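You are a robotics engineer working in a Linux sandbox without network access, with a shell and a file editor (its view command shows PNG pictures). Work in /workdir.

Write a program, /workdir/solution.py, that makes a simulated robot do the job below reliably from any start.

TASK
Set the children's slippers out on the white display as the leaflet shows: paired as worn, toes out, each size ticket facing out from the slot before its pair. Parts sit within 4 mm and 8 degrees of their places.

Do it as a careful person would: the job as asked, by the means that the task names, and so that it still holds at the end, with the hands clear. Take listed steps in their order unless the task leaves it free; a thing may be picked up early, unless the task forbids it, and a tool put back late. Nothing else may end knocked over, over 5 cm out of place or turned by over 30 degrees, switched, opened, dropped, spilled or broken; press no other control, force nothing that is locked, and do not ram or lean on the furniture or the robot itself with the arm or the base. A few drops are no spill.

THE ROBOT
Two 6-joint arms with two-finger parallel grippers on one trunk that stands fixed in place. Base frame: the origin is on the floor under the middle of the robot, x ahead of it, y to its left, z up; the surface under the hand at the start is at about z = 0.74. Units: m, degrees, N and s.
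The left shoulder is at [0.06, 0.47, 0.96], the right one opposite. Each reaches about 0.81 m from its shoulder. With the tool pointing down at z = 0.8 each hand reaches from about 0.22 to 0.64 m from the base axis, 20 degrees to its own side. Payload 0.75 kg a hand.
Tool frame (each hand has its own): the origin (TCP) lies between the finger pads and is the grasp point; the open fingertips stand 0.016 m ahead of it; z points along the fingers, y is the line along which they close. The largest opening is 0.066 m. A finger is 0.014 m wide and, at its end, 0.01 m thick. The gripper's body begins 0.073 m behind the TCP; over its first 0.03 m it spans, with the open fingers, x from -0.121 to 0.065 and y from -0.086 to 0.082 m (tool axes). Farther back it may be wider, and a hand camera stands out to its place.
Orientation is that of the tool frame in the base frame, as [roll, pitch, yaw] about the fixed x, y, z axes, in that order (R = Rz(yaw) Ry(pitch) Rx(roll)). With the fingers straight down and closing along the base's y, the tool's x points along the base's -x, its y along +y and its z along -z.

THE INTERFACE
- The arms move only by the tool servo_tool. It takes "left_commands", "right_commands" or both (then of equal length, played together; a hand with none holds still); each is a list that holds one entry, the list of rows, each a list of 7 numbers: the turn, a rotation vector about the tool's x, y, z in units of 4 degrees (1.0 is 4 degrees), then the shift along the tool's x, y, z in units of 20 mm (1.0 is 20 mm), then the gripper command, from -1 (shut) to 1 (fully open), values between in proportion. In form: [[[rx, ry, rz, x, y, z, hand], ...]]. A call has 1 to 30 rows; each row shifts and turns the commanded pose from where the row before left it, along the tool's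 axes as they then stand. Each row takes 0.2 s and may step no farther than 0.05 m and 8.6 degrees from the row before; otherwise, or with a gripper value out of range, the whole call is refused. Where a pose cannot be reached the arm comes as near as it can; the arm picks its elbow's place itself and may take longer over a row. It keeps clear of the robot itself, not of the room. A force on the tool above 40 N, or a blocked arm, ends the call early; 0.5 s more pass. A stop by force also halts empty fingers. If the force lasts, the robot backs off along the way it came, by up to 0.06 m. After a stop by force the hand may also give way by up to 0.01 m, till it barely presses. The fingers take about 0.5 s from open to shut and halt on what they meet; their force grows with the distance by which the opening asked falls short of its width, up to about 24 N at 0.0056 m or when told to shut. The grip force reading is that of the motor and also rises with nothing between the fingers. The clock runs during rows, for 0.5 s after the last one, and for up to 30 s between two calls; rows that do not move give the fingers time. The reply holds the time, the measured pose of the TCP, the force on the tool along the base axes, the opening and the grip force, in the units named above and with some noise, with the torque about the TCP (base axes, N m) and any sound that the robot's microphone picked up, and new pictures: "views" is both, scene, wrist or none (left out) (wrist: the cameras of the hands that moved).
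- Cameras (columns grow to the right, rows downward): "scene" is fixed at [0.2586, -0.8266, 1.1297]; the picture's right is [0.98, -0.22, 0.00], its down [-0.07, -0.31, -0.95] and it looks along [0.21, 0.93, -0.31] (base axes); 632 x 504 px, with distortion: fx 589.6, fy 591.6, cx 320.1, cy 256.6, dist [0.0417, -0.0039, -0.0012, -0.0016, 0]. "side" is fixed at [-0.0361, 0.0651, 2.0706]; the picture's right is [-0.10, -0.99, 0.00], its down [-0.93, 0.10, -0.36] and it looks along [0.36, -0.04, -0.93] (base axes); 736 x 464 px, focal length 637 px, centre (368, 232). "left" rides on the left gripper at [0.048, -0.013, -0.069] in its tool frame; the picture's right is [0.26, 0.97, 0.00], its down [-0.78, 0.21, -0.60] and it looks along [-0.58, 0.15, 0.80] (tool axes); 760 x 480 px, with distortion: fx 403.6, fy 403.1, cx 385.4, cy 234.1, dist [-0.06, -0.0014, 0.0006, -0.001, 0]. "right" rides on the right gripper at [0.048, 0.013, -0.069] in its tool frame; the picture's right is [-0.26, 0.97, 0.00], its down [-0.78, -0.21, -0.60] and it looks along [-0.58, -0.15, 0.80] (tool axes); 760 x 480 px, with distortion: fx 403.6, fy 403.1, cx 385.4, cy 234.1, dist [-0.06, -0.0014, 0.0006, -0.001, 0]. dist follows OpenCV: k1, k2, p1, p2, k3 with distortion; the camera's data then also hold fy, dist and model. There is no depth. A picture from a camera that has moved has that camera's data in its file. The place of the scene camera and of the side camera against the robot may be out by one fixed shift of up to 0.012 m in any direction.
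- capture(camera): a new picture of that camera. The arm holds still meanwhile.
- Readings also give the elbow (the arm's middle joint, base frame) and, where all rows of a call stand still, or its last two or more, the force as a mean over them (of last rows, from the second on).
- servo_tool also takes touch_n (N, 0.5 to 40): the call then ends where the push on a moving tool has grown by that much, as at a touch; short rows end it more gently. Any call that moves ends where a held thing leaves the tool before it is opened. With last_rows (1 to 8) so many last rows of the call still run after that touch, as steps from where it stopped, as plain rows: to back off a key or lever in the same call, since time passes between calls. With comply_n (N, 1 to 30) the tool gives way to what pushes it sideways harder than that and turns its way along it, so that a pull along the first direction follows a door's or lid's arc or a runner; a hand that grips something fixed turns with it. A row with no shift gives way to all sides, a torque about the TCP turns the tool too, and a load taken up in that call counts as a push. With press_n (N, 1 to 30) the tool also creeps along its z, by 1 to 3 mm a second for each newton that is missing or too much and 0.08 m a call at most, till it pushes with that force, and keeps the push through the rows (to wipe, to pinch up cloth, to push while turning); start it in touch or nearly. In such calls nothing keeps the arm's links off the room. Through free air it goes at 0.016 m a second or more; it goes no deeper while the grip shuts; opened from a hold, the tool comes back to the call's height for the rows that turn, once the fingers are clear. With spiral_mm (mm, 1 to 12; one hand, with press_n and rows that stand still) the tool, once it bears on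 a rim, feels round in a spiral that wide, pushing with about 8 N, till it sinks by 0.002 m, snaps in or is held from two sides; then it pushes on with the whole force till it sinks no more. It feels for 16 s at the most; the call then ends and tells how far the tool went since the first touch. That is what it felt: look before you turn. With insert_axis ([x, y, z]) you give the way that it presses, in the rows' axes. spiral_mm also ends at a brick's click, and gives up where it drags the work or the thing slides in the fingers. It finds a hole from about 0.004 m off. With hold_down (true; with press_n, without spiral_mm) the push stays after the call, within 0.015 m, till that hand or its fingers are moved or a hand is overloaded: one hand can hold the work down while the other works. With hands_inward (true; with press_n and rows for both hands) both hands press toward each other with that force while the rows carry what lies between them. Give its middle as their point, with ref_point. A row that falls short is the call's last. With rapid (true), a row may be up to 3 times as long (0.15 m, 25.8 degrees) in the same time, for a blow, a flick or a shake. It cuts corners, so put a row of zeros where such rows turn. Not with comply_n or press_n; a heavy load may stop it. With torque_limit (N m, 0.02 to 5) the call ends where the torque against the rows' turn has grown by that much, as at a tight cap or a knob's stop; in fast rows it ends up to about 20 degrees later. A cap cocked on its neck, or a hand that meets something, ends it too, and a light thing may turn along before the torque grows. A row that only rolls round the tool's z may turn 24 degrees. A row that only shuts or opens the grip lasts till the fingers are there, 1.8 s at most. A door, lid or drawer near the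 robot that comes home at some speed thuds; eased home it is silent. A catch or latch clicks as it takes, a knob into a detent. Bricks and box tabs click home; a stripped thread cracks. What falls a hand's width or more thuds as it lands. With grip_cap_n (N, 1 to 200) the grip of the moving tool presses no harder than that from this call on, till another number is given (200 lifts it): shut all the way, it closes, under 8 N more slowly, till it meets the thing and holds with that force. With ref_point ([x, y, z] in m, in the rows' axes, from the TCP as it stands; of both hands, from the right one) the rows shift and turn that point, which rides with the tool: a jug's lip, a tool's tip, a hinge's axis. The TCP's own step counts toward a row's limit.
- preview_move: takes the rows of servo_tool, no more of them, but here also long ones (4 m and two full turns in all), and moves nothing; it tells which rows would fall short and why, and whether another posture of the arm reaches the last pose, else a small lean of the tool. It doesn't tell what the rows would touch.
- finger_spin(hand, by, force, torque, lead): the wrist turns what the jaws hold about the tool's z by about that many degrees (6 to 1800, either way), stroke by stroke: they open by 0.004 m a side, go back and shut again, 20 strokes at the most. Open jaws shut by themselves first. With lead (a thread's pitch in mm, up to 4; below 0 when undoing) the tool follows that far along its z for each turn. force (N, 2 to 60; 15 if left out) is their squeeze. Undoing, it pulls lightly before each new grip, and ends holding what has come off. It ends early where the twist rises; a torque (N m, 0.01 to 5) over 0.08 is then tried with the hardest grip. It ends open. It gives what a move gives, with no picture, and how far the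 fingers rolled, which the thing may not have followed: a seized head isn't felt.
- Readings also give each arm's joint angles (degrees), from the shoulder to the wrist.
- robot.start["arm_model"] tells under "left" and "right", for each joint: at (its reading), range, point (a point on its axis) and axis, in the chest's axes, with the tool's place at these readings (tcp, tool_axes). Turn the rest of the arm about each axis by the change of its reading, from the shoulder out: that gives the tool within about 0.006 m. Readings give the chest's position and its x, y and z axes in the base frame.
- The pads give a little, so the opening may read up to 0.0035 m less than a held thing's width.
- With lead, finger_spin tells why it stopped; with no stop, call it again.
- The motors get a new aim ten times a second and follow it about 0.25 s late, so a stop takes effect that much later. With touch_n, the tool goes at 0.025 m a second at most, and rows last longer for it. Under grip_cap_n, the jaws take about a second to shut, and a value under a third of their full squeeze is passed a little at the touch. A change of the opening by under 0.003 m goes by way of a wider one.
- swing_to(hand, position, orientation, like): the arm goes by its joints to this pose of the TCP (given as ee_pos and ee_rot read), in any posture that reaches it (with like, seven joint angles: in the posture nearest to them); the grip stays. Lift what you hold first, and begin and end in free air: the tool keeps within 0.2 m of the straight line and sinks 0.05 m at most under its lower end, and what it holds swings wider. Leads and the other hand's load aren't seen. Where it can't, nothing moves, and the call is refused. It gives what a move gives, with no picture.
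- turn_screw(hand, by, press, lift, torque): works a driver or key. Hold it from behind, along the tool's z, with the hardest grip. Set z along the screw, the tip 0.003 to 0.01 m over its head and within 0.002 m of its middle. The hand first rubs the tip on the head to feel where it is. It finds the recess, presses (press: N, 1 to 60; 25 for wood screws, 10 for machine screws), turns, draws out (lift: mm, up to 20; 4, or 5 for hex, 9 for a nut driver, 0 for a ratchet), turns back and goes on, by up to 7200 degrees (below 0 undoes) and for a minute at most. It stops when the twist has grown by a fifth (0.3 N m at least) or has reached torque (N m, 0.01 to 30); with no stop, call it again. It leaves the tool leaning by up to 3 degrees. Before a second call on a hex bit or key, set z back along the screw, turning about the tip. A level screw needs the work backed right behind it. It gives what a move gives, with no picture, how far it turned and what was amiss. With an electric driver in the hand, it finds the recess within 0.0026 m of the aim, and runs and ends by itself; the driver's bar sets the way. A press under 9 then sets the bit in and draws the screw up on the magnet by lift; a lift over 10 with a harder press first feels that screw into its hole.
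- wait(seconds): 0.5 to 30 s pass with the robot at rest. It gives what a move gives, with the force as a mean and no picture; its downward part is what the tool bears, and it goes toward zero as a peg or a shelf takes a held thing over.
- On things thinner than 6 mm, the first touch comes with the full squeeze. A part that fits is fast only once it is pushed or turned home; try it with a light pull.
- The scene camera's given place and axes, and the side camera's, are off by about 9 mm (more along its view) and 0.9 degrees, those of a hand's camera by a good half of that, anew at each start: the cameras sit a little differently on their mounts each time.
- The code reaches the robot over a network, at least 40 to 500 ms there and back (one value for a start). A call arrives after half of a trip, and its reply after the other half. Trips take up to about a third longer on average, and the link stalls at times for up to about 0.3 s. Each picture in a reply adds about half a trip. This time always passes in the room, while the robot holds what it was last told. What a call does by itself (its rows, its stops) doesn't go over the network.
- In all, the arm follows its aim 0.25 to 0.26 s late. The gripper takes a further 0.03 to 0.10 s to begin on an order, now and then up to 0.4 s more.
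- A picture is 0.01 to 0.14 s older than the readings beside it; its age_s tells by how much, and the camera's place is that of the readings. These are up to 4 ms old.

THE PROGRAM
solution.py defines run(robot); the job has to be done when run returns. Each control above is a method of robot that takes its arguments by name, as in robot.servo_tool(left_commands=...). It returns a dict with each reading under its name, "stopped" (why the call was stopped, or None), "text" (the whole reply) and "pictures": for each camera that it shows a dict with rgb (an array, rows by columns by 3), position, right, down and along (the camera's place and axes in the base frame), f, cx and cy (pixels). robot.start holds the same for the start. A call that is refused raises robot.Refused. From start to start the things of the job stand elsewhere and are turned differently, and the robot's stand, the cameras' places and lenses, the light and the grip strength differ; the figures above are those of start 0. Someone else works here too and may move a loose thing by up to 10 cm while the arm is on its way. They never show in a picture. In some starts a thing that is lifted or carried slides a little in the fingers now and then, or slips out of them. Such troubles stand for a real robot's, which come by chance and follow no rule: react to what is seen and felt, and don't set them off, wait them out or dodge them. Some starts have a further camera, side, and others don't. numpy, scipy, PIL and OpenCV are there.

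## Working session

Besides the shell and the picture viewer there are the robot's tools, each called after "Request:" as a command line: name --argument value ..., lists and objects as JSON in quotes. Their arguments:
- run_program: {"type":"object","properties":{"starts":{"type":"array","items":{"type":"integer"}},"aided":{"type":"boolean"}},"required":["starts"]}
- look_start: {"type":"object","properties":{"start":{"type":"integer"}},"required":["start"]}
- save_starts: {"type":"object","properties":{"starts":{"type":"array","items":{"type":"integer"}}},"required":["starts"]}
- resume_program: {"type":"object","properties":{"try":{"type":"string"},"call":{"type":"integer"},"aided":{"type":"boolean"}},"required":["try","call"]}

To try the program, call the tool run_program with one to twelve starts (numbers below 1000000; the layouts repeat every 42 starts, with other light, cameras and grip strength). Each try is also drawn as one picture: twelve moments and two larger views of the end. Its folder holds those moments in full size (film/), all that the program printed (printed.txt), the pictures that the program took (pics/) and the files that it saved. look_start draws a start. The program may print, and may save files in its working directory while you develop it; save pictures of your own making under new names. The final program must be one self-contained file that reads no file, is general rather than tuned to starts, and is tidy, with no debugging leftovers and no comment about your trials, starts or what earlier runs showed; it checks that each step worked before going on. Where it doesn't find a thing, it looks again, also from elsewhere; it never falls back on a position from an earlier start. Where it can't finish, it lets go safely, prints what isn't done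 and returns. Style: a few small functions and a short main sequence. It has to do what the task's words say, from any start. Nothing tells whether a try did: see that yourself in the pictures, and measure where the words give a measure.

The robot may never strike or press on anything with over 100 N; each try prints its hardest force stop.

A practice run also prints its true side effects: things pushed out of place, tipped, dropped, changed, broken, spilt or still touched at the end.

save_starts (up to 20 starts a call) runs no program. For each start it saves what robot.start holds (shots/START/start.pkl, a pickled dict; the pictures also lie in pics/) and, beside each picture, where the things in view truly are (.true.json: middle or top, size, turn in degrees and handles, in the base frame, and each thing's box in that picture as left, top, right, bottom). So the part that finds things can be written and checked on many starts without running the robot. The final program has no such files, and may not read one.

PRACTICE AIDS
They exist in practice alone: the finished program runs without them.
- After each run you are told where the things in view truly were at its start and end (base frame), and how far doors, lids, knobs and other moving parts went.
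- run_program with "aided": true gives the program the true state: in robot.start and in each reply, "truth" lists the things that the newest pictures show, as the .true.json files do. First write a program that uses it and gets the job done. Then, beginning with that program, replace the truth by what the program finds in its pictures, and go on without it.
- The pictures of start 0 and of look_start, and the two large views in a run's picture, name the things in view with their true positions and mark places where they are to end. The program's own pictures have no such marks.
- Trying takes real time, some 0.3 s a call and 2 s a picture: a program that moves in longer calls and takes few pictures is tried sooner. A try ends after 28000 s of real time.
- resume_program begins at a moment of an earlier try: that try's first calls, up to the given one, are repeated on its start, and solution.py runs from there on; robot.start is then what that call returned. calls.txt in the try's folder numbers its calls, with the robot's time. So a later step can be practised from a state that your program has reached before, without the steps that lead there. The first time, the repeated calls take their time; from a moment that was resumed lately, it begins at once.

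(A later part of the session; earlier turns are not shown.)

```bash
cd /workdir; cat src/d_things.py src/e_ways.py src/f_survey.py
```

```text
# ---------------------------------------------------------------- the things

# Shape of a right slipper in mm, toe along x: length, sole height, degrees that it is askew when
# set straight, roundness of the heel's back, squareness of the section at heel and vamp, then half
# widths and heights at the stations below.
Kind = namedtuple("Kind", "length sole skew back square widths heights")
WIDTH_STATIONS = [-1, -0.7, -0.35, 0, 0.35, 0.7, 1]
HEIGHT_STATIONS = [-1, -0.75, -0.4, -0.24, -0.12, 0.15, 0.5, 0.8, 1]
KINDS = {
    "pink": Kind(139, 9.1, -3, 0.31, (2.7, 2.8), (26.5, 29.3, 26.3, 27.1, 29.9, 34, 31.1),
                 (17.9, 17.2, 21.6, 33, 43, 39.6, 34.7, 34.3, 29.1)),
    "purple": Kind(150, 6.3, -2.5, 0.08, (5.2, 2.7), (32.8, 32.5, 27.7, 29.1, 33, 38.4, 35.6),
                   (51.5, 50.2, 44.7, 47.1, 47, 43.1, 40.7, 40.4, 35.4)),
    "black": Kind(161, 8.2, -1.8, 0.11, (3.7, 2.4), (30.5, 33.6, 28.2, 30.4, 34.5, 39.7, 36.4),
                  (59.1, 55.6, 48.4, 49.8, 51.5, 46.8, 44.8, 44.5, 38.9)),
    "grey": Kind(172, 11.4, -0.8, 0.09, (4.8, 2.8), (36.9, 36, 30.2, 32.4, 36.1, 42, 38.2),
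                 (61.9, 58.9, 56.6, 55.9, 56.2, 54.9, 46.7, 45.1, 41.7)),
}
FEET = {"right": 1, "left": -1}


def slipper_rings(kind, foot, stations=45, around=28):
    along = -np.cos(np.linspace(0.03, np.pi - 0.03, stations))[:, None]
    angle = (np.arange(around) + 0.5) * 2 * np.pi / around
    cos, sin = np.cos(angle), np.sin(angle)
    power = np.where(sin > 0, 2 / np.interp(along, [-0.3, 0], kind.square), 0.45)
    width = (1 - along ** 2) ** 0.42 * PchipInterpolator(WIDTH_STATIONS, kind.widths)(along)
    ends = (1 - along ** 2) ** np.where(along < 0, kind.back, 0.3)
    dome = ends * (PchipInterpolator(HEIGHT_STATIONS, kind.heights)(along) - kind.sole)
    y = width * np.sign(cos) * np.abs(cos) ** power + FEET[foot] * 1.4 * np.maximum(along - 0.3, 0) ** 2
    z = kind.sole + np.where(sin > 0, dome, -kind.sole) * np.abs(sin) ** power
    return np.dstack([np.broadcast_to(along * kind.length / 2, y.shape), y, z]) * MM


def vamp_points(kind, foot):
    """A table of points, 1 mm apart, on the front of a slipper's upper."""
    top = slipper_rings(kind, foot, 120, 100)[:, :50].reshape(-1, 3)
    cells = grid(np.arange(-6, 0.36 * kind.length), np.arange(-20, 21)) * MM
    return np.c_[cells, griddata(top[:, :2], top[:, 2], cells)].reshape(-1, 41, 3)


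SLIPPERS = {(kind, foot): Loft(slipper_rings(KINDS[kind], foot)) for kind in KINDS for foot in FEET}
VAMPS = {(kind, foot): vamp_points(KINDS[kind], foot) for kind, foot in SLIPPERS}
SLIPPER_MIDDLE = pose([0, 0, 0.025])
DISC = np.array([-0.036, 0.0, 0.013])  # green in a right slipper, red in a left one
# Log colours against the white of the deck.
SLIPPER_COLOURS = {"pink": (-0.06, -0.31, -0.27), "purple": (-0.78, -0.81, -0.7),
                   "black": (-1.31, -1.35, -1.39), "grey": (-0.42, -0.44, -0.44)}
TICKET_COLOURS = {"pink": (-0.6, -0.92, -0.85), "purple": (-0.94, -1.14, -0.82),
                  "black": (-1.65, -1.71, -1.72), "grey": (-0.95, -0.99, -0.99)}


def block(low, high):
    """Points on the top of a box given in mm."""
    return grid(*(np.linspace(a, b, int((b - a) / 2) + 2) for a, b in zip(low[:2], high[:2])), [high[2]]) * MM


def framed(middle, half, band, weights):
    """Patches that rate a rectangle against the band round it."""
    (a, b), weights = half, np.array(weights, float)
    patches = [((-a, -b), (a, b), 4), ((-a - band, -b), (-a, b), -1), ((a, -b), (a + band, b), -1),
               ((-a, -b - band), (a, -b), -1), ((-a, b), (a, b + band), -1)]
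    return [(np.add(low, middle), np.add(high, middle), share * weights) for low, high, share in patches]


# The display's frame: on the table under the middle of its front face, x to the back.
DECK_Z, SLOT_X, SLOT_TOP, SLOT_FLOOR = 0.029, -0.0068, 0.018, 0.004
BAYS = {"pink": 237, "purple": 79, "black": -79, "grey": -237}
DIVIDERS = (-316, -158, 0, 158, 316)
LEAFLET = np.array([[x, y, min(280, 1.73 * (x - 200))] for x, y in grid(range(200, 400, 2), range(-280, 280, 2))]) * MM
DISPLAY_TOP = np.vstack([block((0, -317.5), (185, 317.5, 29)), block((185, -317.5), (190, 317.5, 57.5)), LEAFLET]
                        + [block((2, y - 1.5), (185, y + 1.5, 38)) for y in DIVIDERS]
                        + [block((-12.6, y - 30), (0, y + 30, 18)) for y in BAYS.values()])
DISPLAY_PATTERN = framed((92, 0), (92, 317), 24, (1, 0, 0)) + framed((204, 0), (8, 312), 16, (1, -1, 0))
SLOT_LINES = {kind: [[(0, y + 30, 18.2), (-12.6, y + 30, 18.2), (-12.6, y - 30, 18.2), (0, y - 30, 18.2)],
                     rim((-9.1, y - 25.9), (-4.6, y + 25.9), 17.9)[::-1]] for kind, y in BAYS.items()}
DECK_LINES = [rim((1.9, y - 1.4), (182, y + 1.4), 37.9) for y in DIVIDERS] + [
    [(0, 317.5, 29), (0, -317.5, 29)],
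    [(185.4, y, z) for y, z in ((-309.4, 40.4), (309.4, 40.4), (309.4, 56.3), (-309.4, 56.3), (-309.4, 40.4))]]
DISPLAY_EDGES = Wire(DECK_LINES + sum(SLOT_LINES.values(), []), 6)

# The tray's frame: on the table under its middle, y along it.
TRAY_FLOOR, TRAY_INSIDE = 0.004, np.array([0.0935, 0.396])
TRAY_TOP = np.vstack([block((x - 2, -400), (x + 2, 400, 26)) for x in (-95.5, 95.5)]
                     + [block((-97.5, y - 2), (97.5, y + 2, 26)) for y in (-398, 398)]
                     + [block((-97.5, -400), (97.5, 400, 4))])
TRAY_PATTERN = framed((0, 0), (97, 400), 16, (1, 0, -1))
TRAY_EDGES = Wire([rim((-97.5, -400), (97.5, 400), 26), rim((-93.5, -396), (93.5, 396), 26)[::-1]], 8)

# Other things stand beyond the tray's ends.
NEIGHBOURS = np.vstack([block((-150, 420), (100, 600, 35)), block((-150, -700), (500, -500, 62))])

# A ticket's frame: in the middle of its lower edge, the print toward -x. The holder's is turned alike.
TICKET = Card((3, 50, 42), ((-21.3, 14.7), (21.3, 26.85)))
TICKET_GROUND = grid([-1.5], [-22, -20, -18, 18, 20, 22], [30, 33, 36, 39]) * MM
TICKET_SIZE = grid([-1.5], np.arange(-14, 14.1, 0.5), [31, 33, 35, 37]).reshape(-1, 4, 3) * MM
TICKET_MIDDLE = pose([0, 0, 0.021])
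TICKET_PLAIN = grid([0], (-21, -8, 8, 21), (-17, -10, 10, 17)) * MM  # these two from its middle
TICKET_BESIDE = np.vstack([grid([0], (-30, 30), (-17, -6, 6, 17)), grid([0], (-21, -8, 8, 21), (-26, 26))]) * MM
TICKET_FLIPS = [TICKET_MIDDLE @ pose(axes=np.diag(signs)) @ inv(TICKET_MIDDLE)
                for signs in ((1, 1, 1), (1, -1, -1), (-1, 1, -1), (-1, -1, 1))]
HOLDER_SLOTS = [pose([x * MM, 0, 0.006]) for x in (-54, -18, 18, 54)]
HOLDER_TOP = np.vstack([block((-72, -40), (72, 40, 6))] + [block((x - 6, -30), (x + 6, 30, 20)) for x in (-54, -18, 18, 54)])
HOLDER_PATTERN = framed((-10, 0), (72, 40), 16, (1, 0, -1))
HOLDER_EDGES = Wire([rim((-72, -40), (72, 40), 6)] + [rim((x - 6.3, -30), (x + 6.3, 30), 20) for x in (-54, -18, 18, 54)], 3)

TICKETS = [(kind, "ticket") for kind in KINDS]
SHAPES = {**SLIPPERS, **dict.fromkeys(TICKETS, TICKET)}
SKINS = {(kind, foot): slipper_rings(KINDS[kind], foot, 120, 100).reshape(-1, 3) for kind, foot in SLIPPERS}
SKINS.update(dict.fromkeys(TICKETS, grid((-1.5, 1.5), np.linspace(-25, 25, 26), np.linspace(0, 42, 22)) * MM))

# What may stand on the table before anything has been seen.
CLUTTER = np.array([[x, y, np.clip(TABLE_Z + 1.73 * (x - 0.685), 0.82, 1.03)]
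                    for x, y in grid(np.arange(0.26, 1.0, 0.005), np.arange(-0.85, 0.85, 0.005))])


class Relief:
    """A map of how high the things on the table stand."""
    CORNER, CELL, SHAPE = np.array([0.0, -0.9]), 0.0025, (440, 720)

    def __init__(self, clouds):
        heights = np.full(self.SHAPE, TABLE_Z, np.float32)
        for points in clouds:
            np.maximum.at(heights, self.cells(points), points[:, 2].astype(np.float32))
        self.tight = cv2.morphologyEx(heights, cv2.MORPH_CLOSE, np.ones((3, 3)))
        self.wide = cv2.dilate(heights, np.ones((7, 7)))

    def cells(self, points):
        return tuple(np.clip((points[:, :2] - self.CORNER) / self.CELL, 0, np.array(self.SHAPE) - 1).astype(int).T)

    def clearance(self, frame, points, wide=False):
        points = apply(frame, points)
        return (points[:, 2] - (self.wide if wide else self.tight)[self.cells(points)]).min()

    def in_sight(self, points, eye):
        along = points[:, None] + unit(eye - points)[:, None] * np.arange(0.005, 0.11, 0.005)[:, None]
        along = along.reshape(-1, 3)
        return (along[:, 2] > self.tight[self.cells(along)] - 0.001).reshape(len(points), 21).all(1)


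# ---------------------------------------------------------------- getting about

HEADROOM = 0.026
Shot = namedtuple("Shot", "arm picture joints opening")


def raised(arm, tool, height):
    """The pose lifted, and drawn in toward the shoulder if the arm needs that."""
    inward = unit((arm.shoulder - tool[:3, 3]) * [1, 1, 0])
    options = [moved(tool, height * (UP + share * inward)) for share in (0, 0.08, 0.16, 0.3, 0.6)]
    return next((option for option in options if arm.reaches(option, tool)), None)


def way_out(tool):
    """The steepest direction that does not take a finger toward what lies between them."""
    return unit(UP - tool[2, 1] * tool[:3, 1])


def backed(tool, distance=0.055):
    return moved(tool, distance * way_out(tool))


def find_way(arm, relief, start, end, points):
    """The lowest free way, up, across and down, for the gripper and its load, or None."""
    for first, last in sorted(itertools.product((0, 0.03, 0.05, 0.07, 0.09, 0.12, 0.18), repeat=2), key=sum):
        up, over = raised(arm, start, first) if first else start, raised(arm, end, last) if last else end
        if up is None or over is None or min(relief.clearance(tool, points, wide=True) for tool in (up, over)) < HEADROOM:
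            continue
        middle = arm.sweep(up, over)
        if all(relief.clearance(tool, points, wide=True) >= HEADROOM for tool in middle):
            return (between(start, up) + [up] if first else []) + middle + ([over] + between(over, end) if last else [])
    return None


def move(arm, relief, goal, load=()):
    way = find_way(arm, relief, arm.goal, goal, np.vstack([gripper_points(arm.opening), *load]))
    if way is None:
        raise Trouble(f"no free way for the {arm.side} arm")
    arm.realign()
    arm.lead = np.zeros(6)
    arm.go(way)


def park(arm, relief):
    if norm(offset(arm.goal, arm.home)) > 0.01:
        move(arm, relief, arm.home)


def travel(arm, relief, goal, load=()):
    """Moves one arm over the table, with the other out of its way."""
    park(arm.other, relief)
    move(arm, relief, goal, load)


def take_shot(arm):
    return Shot(arm, arm.robot.capture(camera=arm.side)["pictures"][arm.side], arm.joints(), arm.read("grip_width"))


def develop(shot):
    """The view of a shot, placed by the arm's calibration, with the fingers taken out."""
    arm, given = shot.arm, camera_frame(shot.picture)
    view = View(shot.picture, arm.camera(shot.joints, given, arm.errors))
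    view.shade -= arm.white
    view.tool = arm.correction(shot.joints, arm.errors) @ given @ inv(arm.lens_mount)
    for finger in finger_points(shot.opening):
        view.hide(apply(view.tool, finger))
    return view


def look(arm):
    return develop(take_shot(arm))


def aim_camera(arm, target, distance, slant, bearing, roll):
    """The tool pose that shows the target a little above the fingers.

    The camera stands off by slant toward bearing; roll is where its picture's foot points.
    """
    along = -turn(2, bearing) @ turn(1, slant) @ UP
    right = unit(np.cross(turn(2, roll)[:, 0], along))
    axes = np.c_[right, np.cross(along, right), along] @ turn(0, -8 * DEG)
    return pose(target - distance * along, axes) @ inv(arm.lens_mount)


def viewpoints(arm, relief, frame, side, distance):
    """Tool poses that show a thing, with a cost that favours those from this side of it and along its length."""
    target, side, now = frame[:3, 3] + 0.025 * UP, frame[:3, :3] @ unit(np.array(side)), arm.inverse(arm.tool)
    bearings = [np.arctan2(way[1], way[0]) for way in (arm.shoulder - target, side)[:1 + (side[2] < 0.97)]]
    found, points = [], gripper_points(FULL_OPENING)
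    for slant, bearing, roll in grid(np.arange(0, 70, 10) * DEG, bearings, np.arange(0, 360, 20) * DEG):
        tool = aim_camera(arm, target, distance, slant, bearing, heading(frame) + roll)
        if arm.reaches(tool) and relief.clearance(tool, points, wide=True) > HEADROOM:
            askew = norm(side - turn(2, bearing) @ turn(1, slant) @ UP)
            found.append((4 * askew + abs(np.sin(roll)) + 0.5 * np.abs(arm.inverse(tool) - now).max(), arm, tool))
    return found


def look_at(arms, relief, frame, side=UP, distance=0.21, unlike=()):
    """The best view of a place that these arms can take, and that differs from some earlier ones."""
    choices = [(cost, arm, tool) for one in arms for cost, arm, tool in viewpoints(one, relief, frame, side, distance)
               if all(norm(offset(tool, view.tool)[3:]) > 30 * DEG for view in unlike)]
    if not choices:
        raise Trouble("no arm has a view of that place")
    _, arm, tool = min(choices, key=lambda choice: choice[0])
    arm.opening = FULL_OPENING
    travel(arm, relief, tool)
    arm.go([], rest=2)
    return look(arm)


# ---------------------------------------------------------------- survey and calibration

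# For the right arm, mirrored for the left: target x, y and distance in cm, slant, bearing, roll.
SURVEY = [(42, -42, 28, 0, 0, 0), (60, -36, 30, 30, 180, 0), (53, -35, 26, 26, 270, 330), (42, -35, 26, 30, 300, 210),
          (46, -30, 26, 30, 210, 150), (42, -30, 28, 0, 0, 90), (42, -20, 26, 30, 0, 150), (50, -10, 26, 30, 120, 180),
          (42, 0, 26, 30, 180, 120), (60, -15, 30, 30, 180, 330), (42, -18, 28, 0, 0, 330), (42, -6, 28, 0, 0, 270),
          (60, 3, 30, 30, 200, 270)]
ERROR_SPREAD = np.r_[np.full(6, 1.5 * DEG), np.full(3, 0.006), np.full(3, 0.5 * DEG)]


def survey(arm):
    """Shots of the table from many postures."""
    relief, mirror, shots = Relief([CLUTTER]), -SIDES[arm.side], []
    for x, y, distance, slant, bearing, roll in SURVEY:
        target = np.array([x, mirror * y, 77]) / 100
        travel(arm, relief, aim_camera(arm, target, distance / 100, slant * DEG, mirror * bearing * DEG, mirror * roll * DEG))
        arm.go([], rest=2)
        shots.append(take_shot(arm))
    return shots


def features(view):
    """Directions, in the camera's axes, of the distinct spots of a picture, and what they look like."""
    grey = (255 * (view.rgb.mean(2) / 255) ** 0.7).astype(np.uint8)
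    spots, marks = cv2.SIFT_create(1200, contrastThreshold=0.015).detectAndCompute(grey, None)
    slopes = view.slopes(np.array([spot.pt for spot in spots]) - 0.25)
    return unit(np.c_[slopes, np.ones(len(spots))]), np.sqrt(marks / marks.sum(1, keepdims=True))


def common_spots(views, found, most=80):
    """Pairs of directions toward spots that look alike in two views and lie at about the same place."""
    (rays, marks), (other_rays, other_marks) = found
    likeness = marks @ other_marks.T
    best, (runner_up, winner) = likeness.argmax(1), np.partition(likeness, -2, axis=1)[:, -2:].T
    pairs = np.stack([rays, other_rays[best]], 1)
    places = [view.on_level(pairs[:, k] @ view.frame[:3, :3].T, 0.78) for k, view in enumerate(views)]
    good = ((1 - winner < 0.64 * (1 - runner_up)) & (likeness.argmax(0)[best] == np.arange(len(best)))
            & (norm(rays - other_rays[best], axis=1) > 0.02) & (norm(places[0] - places[1], axis=1) < 0.09))
    return pairs[np.flatnonzero(good)[np.argsort(-winner[good])[:most * (good.sum() >= 8)]]]


def calibrate(arms, shots):
    """Sets the errors of both arms so that the rays to each common spot meet."""
    views, given = [develop(shot) for shot in shots], [camera_frame(shot.picture) for shot in shots]
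    found, index, rays = [features(view) for view in views], [], []
    for i, j in itertools.combinations(range(len(shots)), 2):
        rays.append(common_spots((views[i], views[j]), (found[i], found[j])))
        index += [(i, j)] * len(rays[-1])
    index, rays = np.array(index), np.vstack(rays)

    def misses(errors):
        errors = dict(zip(arms, errors.reshape(2, -1) * ERROR_SPREAD))
        frames = np.array([shot.arm.camera(shot.joints, frame, errors[shot.arm]) for shot, frame in zip(shots, given)])
        one, other = np.einsum("nkij,nkj->kni", frames[index, :3, :3], rays)
        base = frames[index[:, 1], :3, 3] - frames[index[:, 0], :3, 3]
        planes = np.cross(base, one), np.cross(base, other)
        return np.sum(planes[0] * other, 1) / norm(np.hstack(planes), axis=1)

    errors = np.zeros(24)
    for scale in np.geomspace(0.05, 0.002, 14):
        miss = misses(errors)
        slopes = np.array([misses(errors + 1e-4 * step) - miss for step in np.eye(24)]) / 1e-4
        weighted = slopes / (scale ** 2 + miss ** 2) / 10
        errors -= np.linalg.solve(weighted @ slopes.T + np.eye(24), weighted @ miss + errors)
    for arm, found in zip(arms, errors.reshape(2, -1)):
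        arm.errors = found * ERROR_SPREAD
    return np.median(np.abs(misses(errors)))
```

```bash
cd /workdir; cat src/h_plan.py src/i_moves.py src/k_main.py
```

```text
# ---------------------------------------------------------------- planning

Hold = namedtuple("Hold", "frame width cost firm")  # frame: of the tool, in that of the thing
Leg = namedtuple("Leg", "arm hold place")
GRAZING = 40  # the cost of a grip whose fingers brush another thing
# Where the fingertips take a right slipper (x, y, z), the height about which they lean, and its width there; mm.
WAISTS = {"pink": (0, -0.6, 15, 11, 55), "purple": (0, -1.0, 21, 15.5, 58),
          "black": (-3, -1.3, 25, 17, 59), "grey": (-10, -0.9, 29, 25, 59)}
TIP = pose([-0.002, 0, -FINGERTIP])
LENS = np.array([0.048, 0, -0.069])
LEANING, WALL_GAP = 7 * DEG, 0.001


def slipper_holds(kind, foot):
    """Grips across the waist: from the toe's side or the heel's, pitched that way and leaning aside."""
    x, y, z, pivot, width = np.array(WAISTS[kind]) * MM
    holds = []
    for end, pitch, lean in grid((1, -1), (0, 12, 24, 34, 42, 50, 56), np.arange(-36, 37, 6)):
        if end == 1 or (pitch <= 24 and abs(lean) <= 18):
            slanted = turn(2, np.pi * (end == 1)) @ turn(1, -pitch * DEG) @ POINTING_DOWN
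            frame = (pose([x + 0.004 * (pitch > 30), FEET[foot] * y, pivot], turn(0, lean * DEG))
                     @ pose([0, 0, z - pivot + 0.004 * (abs(lean) / 36) ** 2], slanted) @ TIP)
            holds.append(Hold(frame, width, (pitch / 35) ** 2 + (lean / 16) ** 2 + 0.2 * (end < 0), True))
    return holds


def firm_holds():
    """Grips on a ticket's two side edges, from the front."""
    return [Hold(pose([0, 0, 0.033], turn(1, -pitch * DEG) @ POINTING_DOWN) @ pose([-0.005, 0, -0.014]),
                 0.0495, ((pitch - 25) / 20) ** 2, True) for pitch in np.arange(0, 60, 5)]


def tip_holds():
    """Grips on two opposite edges of a ticket by the very fingertips, from all round; best if the camera sees its face."""
    holds = []
    for crosswise, pitch, roll, along in grid((0, 1), np.arange(-180, 180, 15) * DEG, (0, np.pi), (-1, 0, 1)):
        axes = turn(1, -pitch) @ POINTING_DOWN @ turn(2, roll)
        corners = np.array([[-0.002, 0, FINGERTIP], [0.006, 0, FINGERTIP]]) @ axes.T
        deepest = corners[np.argmax(corners[:, 0] * np.sin(pitch))]
        frame = TICKET_MIDDLE @ pose(axes=turn(0, crosswise * np.pi / 2)) @ pose(0.012 * along * UP - deepest, axes)
        edge_on = abs(unit(apply(inv(TICKET_MIDDLE) @ frame, LENS))[0]) < 0.45
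        holds.append(Hold(frame, 0.0495 - 0.008 * crosswise, 7 + 2 * abs(along) + crosswise + 5 * edge_on, False))
    return holds


def grip_cost(arm, fixtures, relief, tool, hands):
    """What speaks against a tool pose: a stretched arm or wrist, and things in the way of the gripper, opened wider and wider."""
    if tool[2, 2] > -0.35 or not arm.reaches(tool) or not arm.reaches(backed(tool), tool):
        return np.inf
    way = [backed(tool, gap) for gap in (0, 0.015, 0.035)]
    if any(fixtures.clearance(step, hands[0]) < MM for step in way):
        return np.inf
    q = np.array([arm.inverse(tool), arm.inverse(backed(tool))])
    spare = np.minimum(q - JOINT_LOW, JOINT_HIGH - q).min(0) / DEG
    cost = (max(q[0, 1] / DEG - 58, 0) / 6) ** 2 + np.sum((np.maximum(9 - spare[3:], 0) / 3) ** 2)
    for points, price in zip(hands, (GRAZING, 6, 2)):
        clearance = min(relief.clearance(step, points) for step in way)
        if clearance < MM:
            return cost + price * (1 - 12 * clearance)
    return cost


def is_free(relief, key, place):
    """Whether a thing can stand there, with a little room round it."""
    body = SKINS[key][::7]
    return relief.clearance(place, (body + 0.002 * unit(body)) * [1, 1, 0]) > -0.003


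def slipper_stops(scene):
    in_tray = [scene.tray @ pose([0, y, TRAY_FLOOR], turn(2, yaw)) for y, yaw in grid(np.arange(-0.345, 0.35, 0.015), (0, np.pi))]
    return in_tray + [scene.display @ pose([0.08, y * MM, DECK_Z], turn(2, np.pi)) for y in BAYS.values()]


def leaning_stops(scene, places, quarters=(0,), sides=(0,)):
    """Poses in which a ticket leans on the inside of the tray's far wall: on some of its edges, face out or in."""
    foot = TRAY_INSIDE[0] - WALL_GAP - 0.0015 / np.cos(LEANING) - 0.0217 * np.tan(LEANING)
    return [scene.tray @ pose([foot, y, TRAY_FLOOR + 0.0015 * np.sin(LEANING)], turn(1, LEANING))
            @ pose((0.021 + 0.004 * (quarter % 2)) * UP, turn(0, quarter * np.pi / 2) @ turn(2, side * np.pi)) @ inv(TICKET_MIDDLE)
            for y, quarter, side in grid(places, quarters, sides)]


def lying_stops(scene):
    """Poses in which a ticket lies flat in the tray, face up or down."""
    return [scene.tray @ pose([0, y, TRAY_FLOOR + 0.0015], turn(2, yaw * DEG) @ turn(1, pitch * DEG)) @ inv(TICKET_MIDDLE)
            for y, yaw, pitch in grid((-0.25, 0, 0.25), (0, 90, 180, 270), (90, -90))]


def cheapest(scene, arms, key, holds, stops):
    """The cost of the best way of a thing to its place, and its legs; at a stop between them it is gripped anew."""
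    fixtures, relief = scene.relief(scene.things), scene.relief([key])
    grips = list(itertools.product(arms, holds))
    hands = {width: [gripper_points(min(width + 0.011, FULL_OPENING) + room) for room in (0, 0.004, 0.008)]
             for width in {hold.width for hold in holds}}

    def costs(place):
        return [hold.cost + 3 + grip_cost(arm, fixtures, relief, place @ hold.frame, hands[hold.width]) for arm, hold in grips]

    places = [scene.things[key], scene.goal(key)]
    table = np.array([costs(place) for place in places])
    table[1, [not hold.firm for _, hold in grips]] = np.inf
    if table.max(0).min() > 6 and np.isfinite(table.min(1)).all():
        places += stops
        table = np.vstack([table] + [costs(place) for place in places[2:]])
    legs = np.maximum(table[:, None], table[None]) + 0.1 * np.minimum(table[:, None], table[None])
    totals, before = dijkstra(np.where(np.isfinite(legs.min(2)), legs.min(2), 0), indices=0, return_predecessors=True)
    route, node = [], 1
    while np.isfinite(totals[1]) and node:
        route.insert(0, Leg(*grips[legs[before[node], node].argmin()], places[node]))
        node = before[node]
    return totals[1], route


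def plan(scene, arms, key):
    if key in SLIPPERS:
        relief = scene.relief([key])
        if not is_free(relief, key, scene.goal(key)):
            return np.inf, []
        return cheapest(scene, arms, key, slipper_holds(*key), [stop for stop in slipper_stops(scene) if is_free(relief, key, stop)])
    stops = leaning_stops(scene, np.arange(-0.24, 0.25, 0.02))
    upright = cheapest(scene, arms, key, firm_holds(), stops)
    if upright[0] < GRAZING:
        return upright
    stops += leaning_stops(scene, (-0.25, 0, 0.25), range(4), (0, 1)) + lying_stops(scene)
    return cheapest(scene, arms, key, firm_holds() + tip_holds(), stops)


# ---------------------------------------------------------------- moving things

SLOT_SEARCH = [(-0.6, 0), (-1.2, 0), (0, 0), (-0.6, -1), (-0.6, 1), (-1.8, 0), (0.6, 0)] * 2  # mm off the slot's middle


def inspect(scene, arms, key):
    """Looks at a thing from close by and corrects its place."""
    frame, relief = scene.things[key], scene.relief()
    if key in TICKETS:
        views = [look_at(arms, relief, pose((frame @ TICKET_MIDDLE)[:3, 3] - 0.021 * UP), (-1, 0, rise), 0.17) for rise in (3, 1)]
        track_holder(scene, views)
    else:
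        views = [look_at(arms, relief, frame)]
        views += [look_at(arms, relief, frame, unlike=views)] if scene.in_place(key) or is_tilted(frame) else []
    track_tray(scene, views)
    if not track(scene, key, views):
        scene.lose(key)
        raise Trouble(f"the {name(key)} is not where it was")
    scene.checked.add(key)


def way_off(scene, frame):
    """The direction in which a ticket comes free: up out of a slot, else away from what it may lean on."""
    if scene.in_slot(frame):
        return UP
    return unit(UP + frame[:3, 0] * np.sign(frame[:3, 0] @ [-0.1, 0, 1]))


def take(scene, key, leg):
    """Closes the fingers on a thing."""
    arm, hold = leg.arm, leg.hold
    tool = scene.things[key] @ hold.frame
    arm.opening = min(hold.width + 0.011, FULL_OPENING)
    travel(arm, scene.relief(), backed(tool))
    scene.disturb(scene.things[key])
    if not arm.approach(tool, way_out(tool), (32, 15), touch_n=TOUCH):
        raise Trouble(f"the fingers met something at the {name(key)}")
    arm.trim(tool[:3, 1:2].T if key in SLIPPERS else np.eye(3)[:2], 0.001)
    if key in TICKETS and lies_flat(scene.things[key]):
        arm.follow(between(arm.goal, moved(arm.goal, -0.007 * way_out(tool)), 0.003), touch_n=9)
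    width = arm.grip(0, grip_cap_n=20)
    arm.load, arm.held = key, inv(hold.frame @ pose(apply(inv(tool), arm.tool[:3, 3]) * [1, 0, 1]))
    if abs(width - hold.width) > 0.008:
        raise Trouble(f"the {name(key)} is not well in the fingers")
    if key in TICKETS:
        arm.slide(moved(arm.goal, 0.02 * way_off(scene, scene.things[key])))


def bring_over(scene, arm, place, height):
    """Carries the load to above a place, and gives the direction from which it is to come down."""
    tool = place @ inv(arm.held)
    over = raised(arm, tool, height)
    if over is None:
        raise Trouble(f"the {arm.side} arm does not reach over that place")
    travel(arm, scene.relief([arm.load]), over, [apply(arm.held, SKINS[arm.load][::7])])
    return unit(over[:3, 3] - tool[:3, 3])


def release(scene, arm, place):
    arm.grip(FULL_OPENING)
    scene.things[arm.load], arm.load = place, None
    scene.disturb(place)
    arm.slide(backed(arm.goal))


def put_slipper(scene, arm, place):
    away = bring_over(scene, arm, place, 0.045)
    arm.approach(moved(place @ inv(arm.held), 0.006 * UP), away, (22, 8))
    arm.trim(np.eye(3)[:2], 0.001)
    arm.follow([moved(arm.goal, -(arm.tool @ arm.held - place)[2, 3] * UP)], touch_n=TOUCH)
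    release(scene, arm, place)


def gauge_ticket(scene, arm):
    """Sees how the ticket sits in the fingers and where the tray stands, and gives the ticket's pose."""
    view = look(arm)
    found = ticket_in_hand(view, arm.held, scene.relief([arm.load]))
    if found.support < SEEN:
        raise Trouble(f"the {name(arm.load)} does not show in the fingers")
    arm.held = inv(view.tool) @ found.frame
    view.hide(apply(found.frame, SKINS[arm.load]))
    track_tray(scene, [view])
    return found.frame


def check_reach(arm, place):
    if not arm.reaches(place @ inv(arm.held), arm.goal):
        raise Trouble(f"the {name(arm.load)} has turned too far in the fingers")


def over_tray(scene, frame, x):
    """A pose turned like this one and abreast of it, low over the tray."""
    y = np.clip(apply(inv(scene.tray), frame[:3, 3])[1], -0.33, 0.33)
    return pose(apply(scene.tray, [x, y, 0.06]), frame[:3, :3])


def go_along_tray(scene, arm, place):
    """Carries a ticket low over the empty tray instead of over the slippers."""
    for end in (pose((arm.goal @ arm.held)[:3, 3], place[:3, :3]), place):
        if arm.reaches(over_tray(scene, end, 0.04) @ inv(arm.held)):
            bring_over(scene, arm, over_tray(scene, end, 0.04), 0)


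def rest_ticket(scene, arm, place):
    """Stands or lays the ticket in the tray; comes again if it has turned in the fingers on the way down."""
    in_tray = inv(scene.tray) @ place
    bring_over(scene, arm, moved(place, np.array([-0.005, 0, 0])), 0.045)
    gauge_ticket(scene, arm)
    for _ in range(3):
        place = scene.tray @ in_tray
        check_reach(arm, place)
        arm.approach(moved(place @ inv(arm.held), 0.004 * UP), unit(np.array([-0.2, 0, 1])), (22, 8))
        arm.trim(np.eye(3)[:1], 0.0007, arm.held[:3, 3])
        arm.follow([moved(arm.goal, -((arm.tool @ arm.held - place)[2, 3] + 0.001) * UP)], touch_n=TOUCH)
        if lies_flat(place) or abs(offset(place, gauge_ticket(scene, arm))[4]) < 5 * DEG:
            break
    release(scene, arm, place)


def slot_ticket(scene, arm, place):
    """Lowers the ticket into its slot; where it comes to bear on the rim, tries again a little aside."""
    mouth = moved(place, (SLOT_TOP - SLOT_FLOOR) * UP)
    bring_over(scene, arm, mouth, 0.035)
    gauge_ticket(scene, arm)
    for x, y in SLOT_SEARCH:
        check_reach(arm, place)
        arm.approach(mouth @ pose(np.array([x, y, 4]) * MM) @ inv(arm.held), UP, (18, 8))
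        arm.trim(np.eye(3)[:2], 0.0007, arm.held[:3, 3])
        arm.follow(between(arm.goal, moved(arm.goal, -0.015 * UP), 0.004), touch_n=9)
        foot = apply(inv(mouth), gauge_ticket(scene, arm)[:3, 3])
        if norm(foot[:2]) < 0.0045 and foot[2] < -0.003:
            arm.follow([moved(arm.goal, -(0.012 + foot[2]) * UP)], touch_n=TOUCH)
            return release(scene, arm, place)
    raise Trouble(f"the {name(arm.load)} does not go into its slot")


def carry(scene, key, leg):
    take(scene, key, leg)
    final = norm(offset(leg.place, scene.goal(key))) < 1e-6
    scene.tries[key] += final
    if key in TICKETS:
        go_along_tray(scene, leg.arm, leg.place)
    (put_slipper if key in SLIPPERS else slot_ticket if final else rest_ticket)(scene, leg.arm, leg.place)


def set_down(scene, arm):
    """Lowers what the fingers hold until it touches, a ticket if possible into the tray, and opens them."""
    if arm.load in TICKETS:
        with contextlib.suppress(Trouble):
            bring_over(scene, arm, over_tray(scene, arm.goal @ arm.held, 0), 0)
    points = np.vstack([apply(arm.held, SKINS[arm.load]), gripper_points(arm.read("grip_width"))])
    drop = max(scene.relief([arm.load]).clearance(arm.tool, points), 0)
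    arm.follow(between(arm.goal, moved(arm.goal, -drop * UP), 0.008), touch_n=TOUCH)
    arm.grip(arm.read("grip_width") + 0.009)


def let_go(scene, arm):
    """Sets down what the fingers still hold, and takes the hand clear."""
    if arm.load is not None:
        holding = arm.grip(0) > 0.02
        if holding:
            set_down(scene, arm)
        back = offset(arm.tool @ arm.held, scene.things[arm.load])[:3] * (not holding)  # a fall is noticed late
        scene.things[arm.load] = moved(arm.tool @ arm.held, unit(back) * min(norm(back), 0.06))
        scene.lose(arm.load)
        arm.load = None
    if scene.relief().clearance(arm.tool, gripper_points(arm.opening), wide=True) < 0.07:
        clear = backed(arm.goal) if arm.reaches(backed(arm.goal), arm.goal) else raised(arm, arm.goal, 0.07)
        arm.follow(between(arm.goal, arm.goal if clear is None else clear, 0.012))


# ---------------------------------------------------------------- the job

STEPS = [[(kind, foot) for kind in pair for foot in FEET] for pair in (("pink", "purple"), ("black", "grey"))] + [TICKETS]
WORK_AREA = np.array([[0.32, -0.46, TABLE_Z], [0.66, 0.46, TABLE_Z]])


def get_bearings(scene, arms):
    """Calibrates the arms on a survey of the table, and finds what is on it."""
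    for arm in arms:
        park(arm, Relief([CLUTTER]))
    shots = [shot for arm in arms for shot in survey(arm)]
    if calibrate(arms, shots) > 0.003:
        raise Trouble("the pictures do not agree")
    find_display(scene, arms, shots)
    views = [develop(shot) for shot in shots]
    find_tray(scene, views)
    scene.holder = find_holder(views)
    find_things(scene, views)


def look_for(scene, arms, key):
    """Looks for a missing thing: round its last place, then farther out, then all over the table."""
    last, views = scene.lost.get(key, scene.holder if key in TICKETS else scene.tray)[:3, 3], []
    rings = [last + grid((-gap, gap), (-gap, gap), [0])[[0, 2, 3, 1]] for gap in (0.04, 0.11)]
    for spots in rings + [grid((0.38, 0.58), np.linspace(-0.4, 0.4, 6), [TABLE_Z])]:
        for i, spot in enumerate(spots):
            frame = pose(np.clip(spot, *WORK_AREA), turn(2, 0.8 * (i % 4) - 1.2))
            side, distance = ((-1, 0, 1.8), 0.22) if key in TICKETS else (UP, 0.27)
            views.append(look_at(arms, scene.relief(), frame, side, distance))
        find_things(scene, views)
        if key in scene.things:
            return
    raise Trouble(f"the {name(key)} was not found")


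def choose(scene, arms, keys):
    """The thing to move next, with its legs: slippers from the display's middle outward, tickets from the front."""
    plans = []
    for key in sorted(keys, key=lambda key: abs(scene.goal(key)[1, 3]) if key in SLIPPERS else scene.things[key][0, 3]):
        plans.append((*plan(scene, arms, key), key))
        if plans[-1][0] < GRAZING:
            break
    cost, legs, key = min(plans, key=lambda entry: entry[0])
    if not legs:
        raise Trouble(f"there is no way to bring the {name(key)} to its place")
    if cost >= GRAZING and scene.tries[key]:  # a small error is better borne than a neighbour pushed
        scene.tries[key] += len(MARGINS)
    return key, legs


def advance(scene, arms, keys):
    """Does the next thing that is needed to have these things in place: seeks, checks or moves one."""
    missing = [key for key in SHAPES if key not in scene.things and scene.searches[key] < 2]
    unchecked = [key for key in keys if scene.in_place(key) and key not in scene.checked]
    astray = [key for key in keys if key in scene.things and not scene.in_place(key)]
    if missing:
        scene.searches[missing[0]] += 1
        look_for(scene, arms, missing[0])
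        scene.searches[missing[0]] = 0
    elif unchecked:
        inspect(scene, arms, unchecked[0])
    elif astray:
        key, legs = choose(scene, arms, astray)
        before = scene.things[key]
        inspect(scene, [legs[0].arm], key)
        if not scene.in_place(key) and norm(offset(before, scene.things[key])[:3]) < 0.005:
            carry(scene, key, legs[0])
    return bool(missing or unchecked or astray)


def set_out(scene, arms, keys):
    """Works until these things have been seen in their places, or too much has gone wrong."""
    setbacks = 0
    for _ in range(70):
        try:
            if setbacks > 10 or not advance(scene, arms, keys):
                return
        except Trouble as trouble:
            print(f"Setback: {trouble}.")
            setbacks += 1
            for arm in arms:
                with contextlib.suppress(Trouble):
                    let_go(scene, arm)


def run(robot):
    arms, scene = [Arm(robot, side) for side in SIDES], Scene()
    arms[0].other, arms[1].other = arms[1], arms[0]
    try:
        get_bearings(scene, arms)
        for count in range(len(STEPS)):
            set_out(scene, arms, sum(STEPS[:count + 1], []))
        scene.checked.clear()
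        set_out(scene, arms, list(SHAPES))
        for arm in arms:
            park(arm, scene.relief())
    except Trouble as trouble:
        print(f"Giving up: {trouble}.")
    undone = [name(key) for key in SHAPES if not scene.in_place(key)]
    print("Not in place: " + ", ".join(undone) if undone else "All slippers and tickets are in place.")
```

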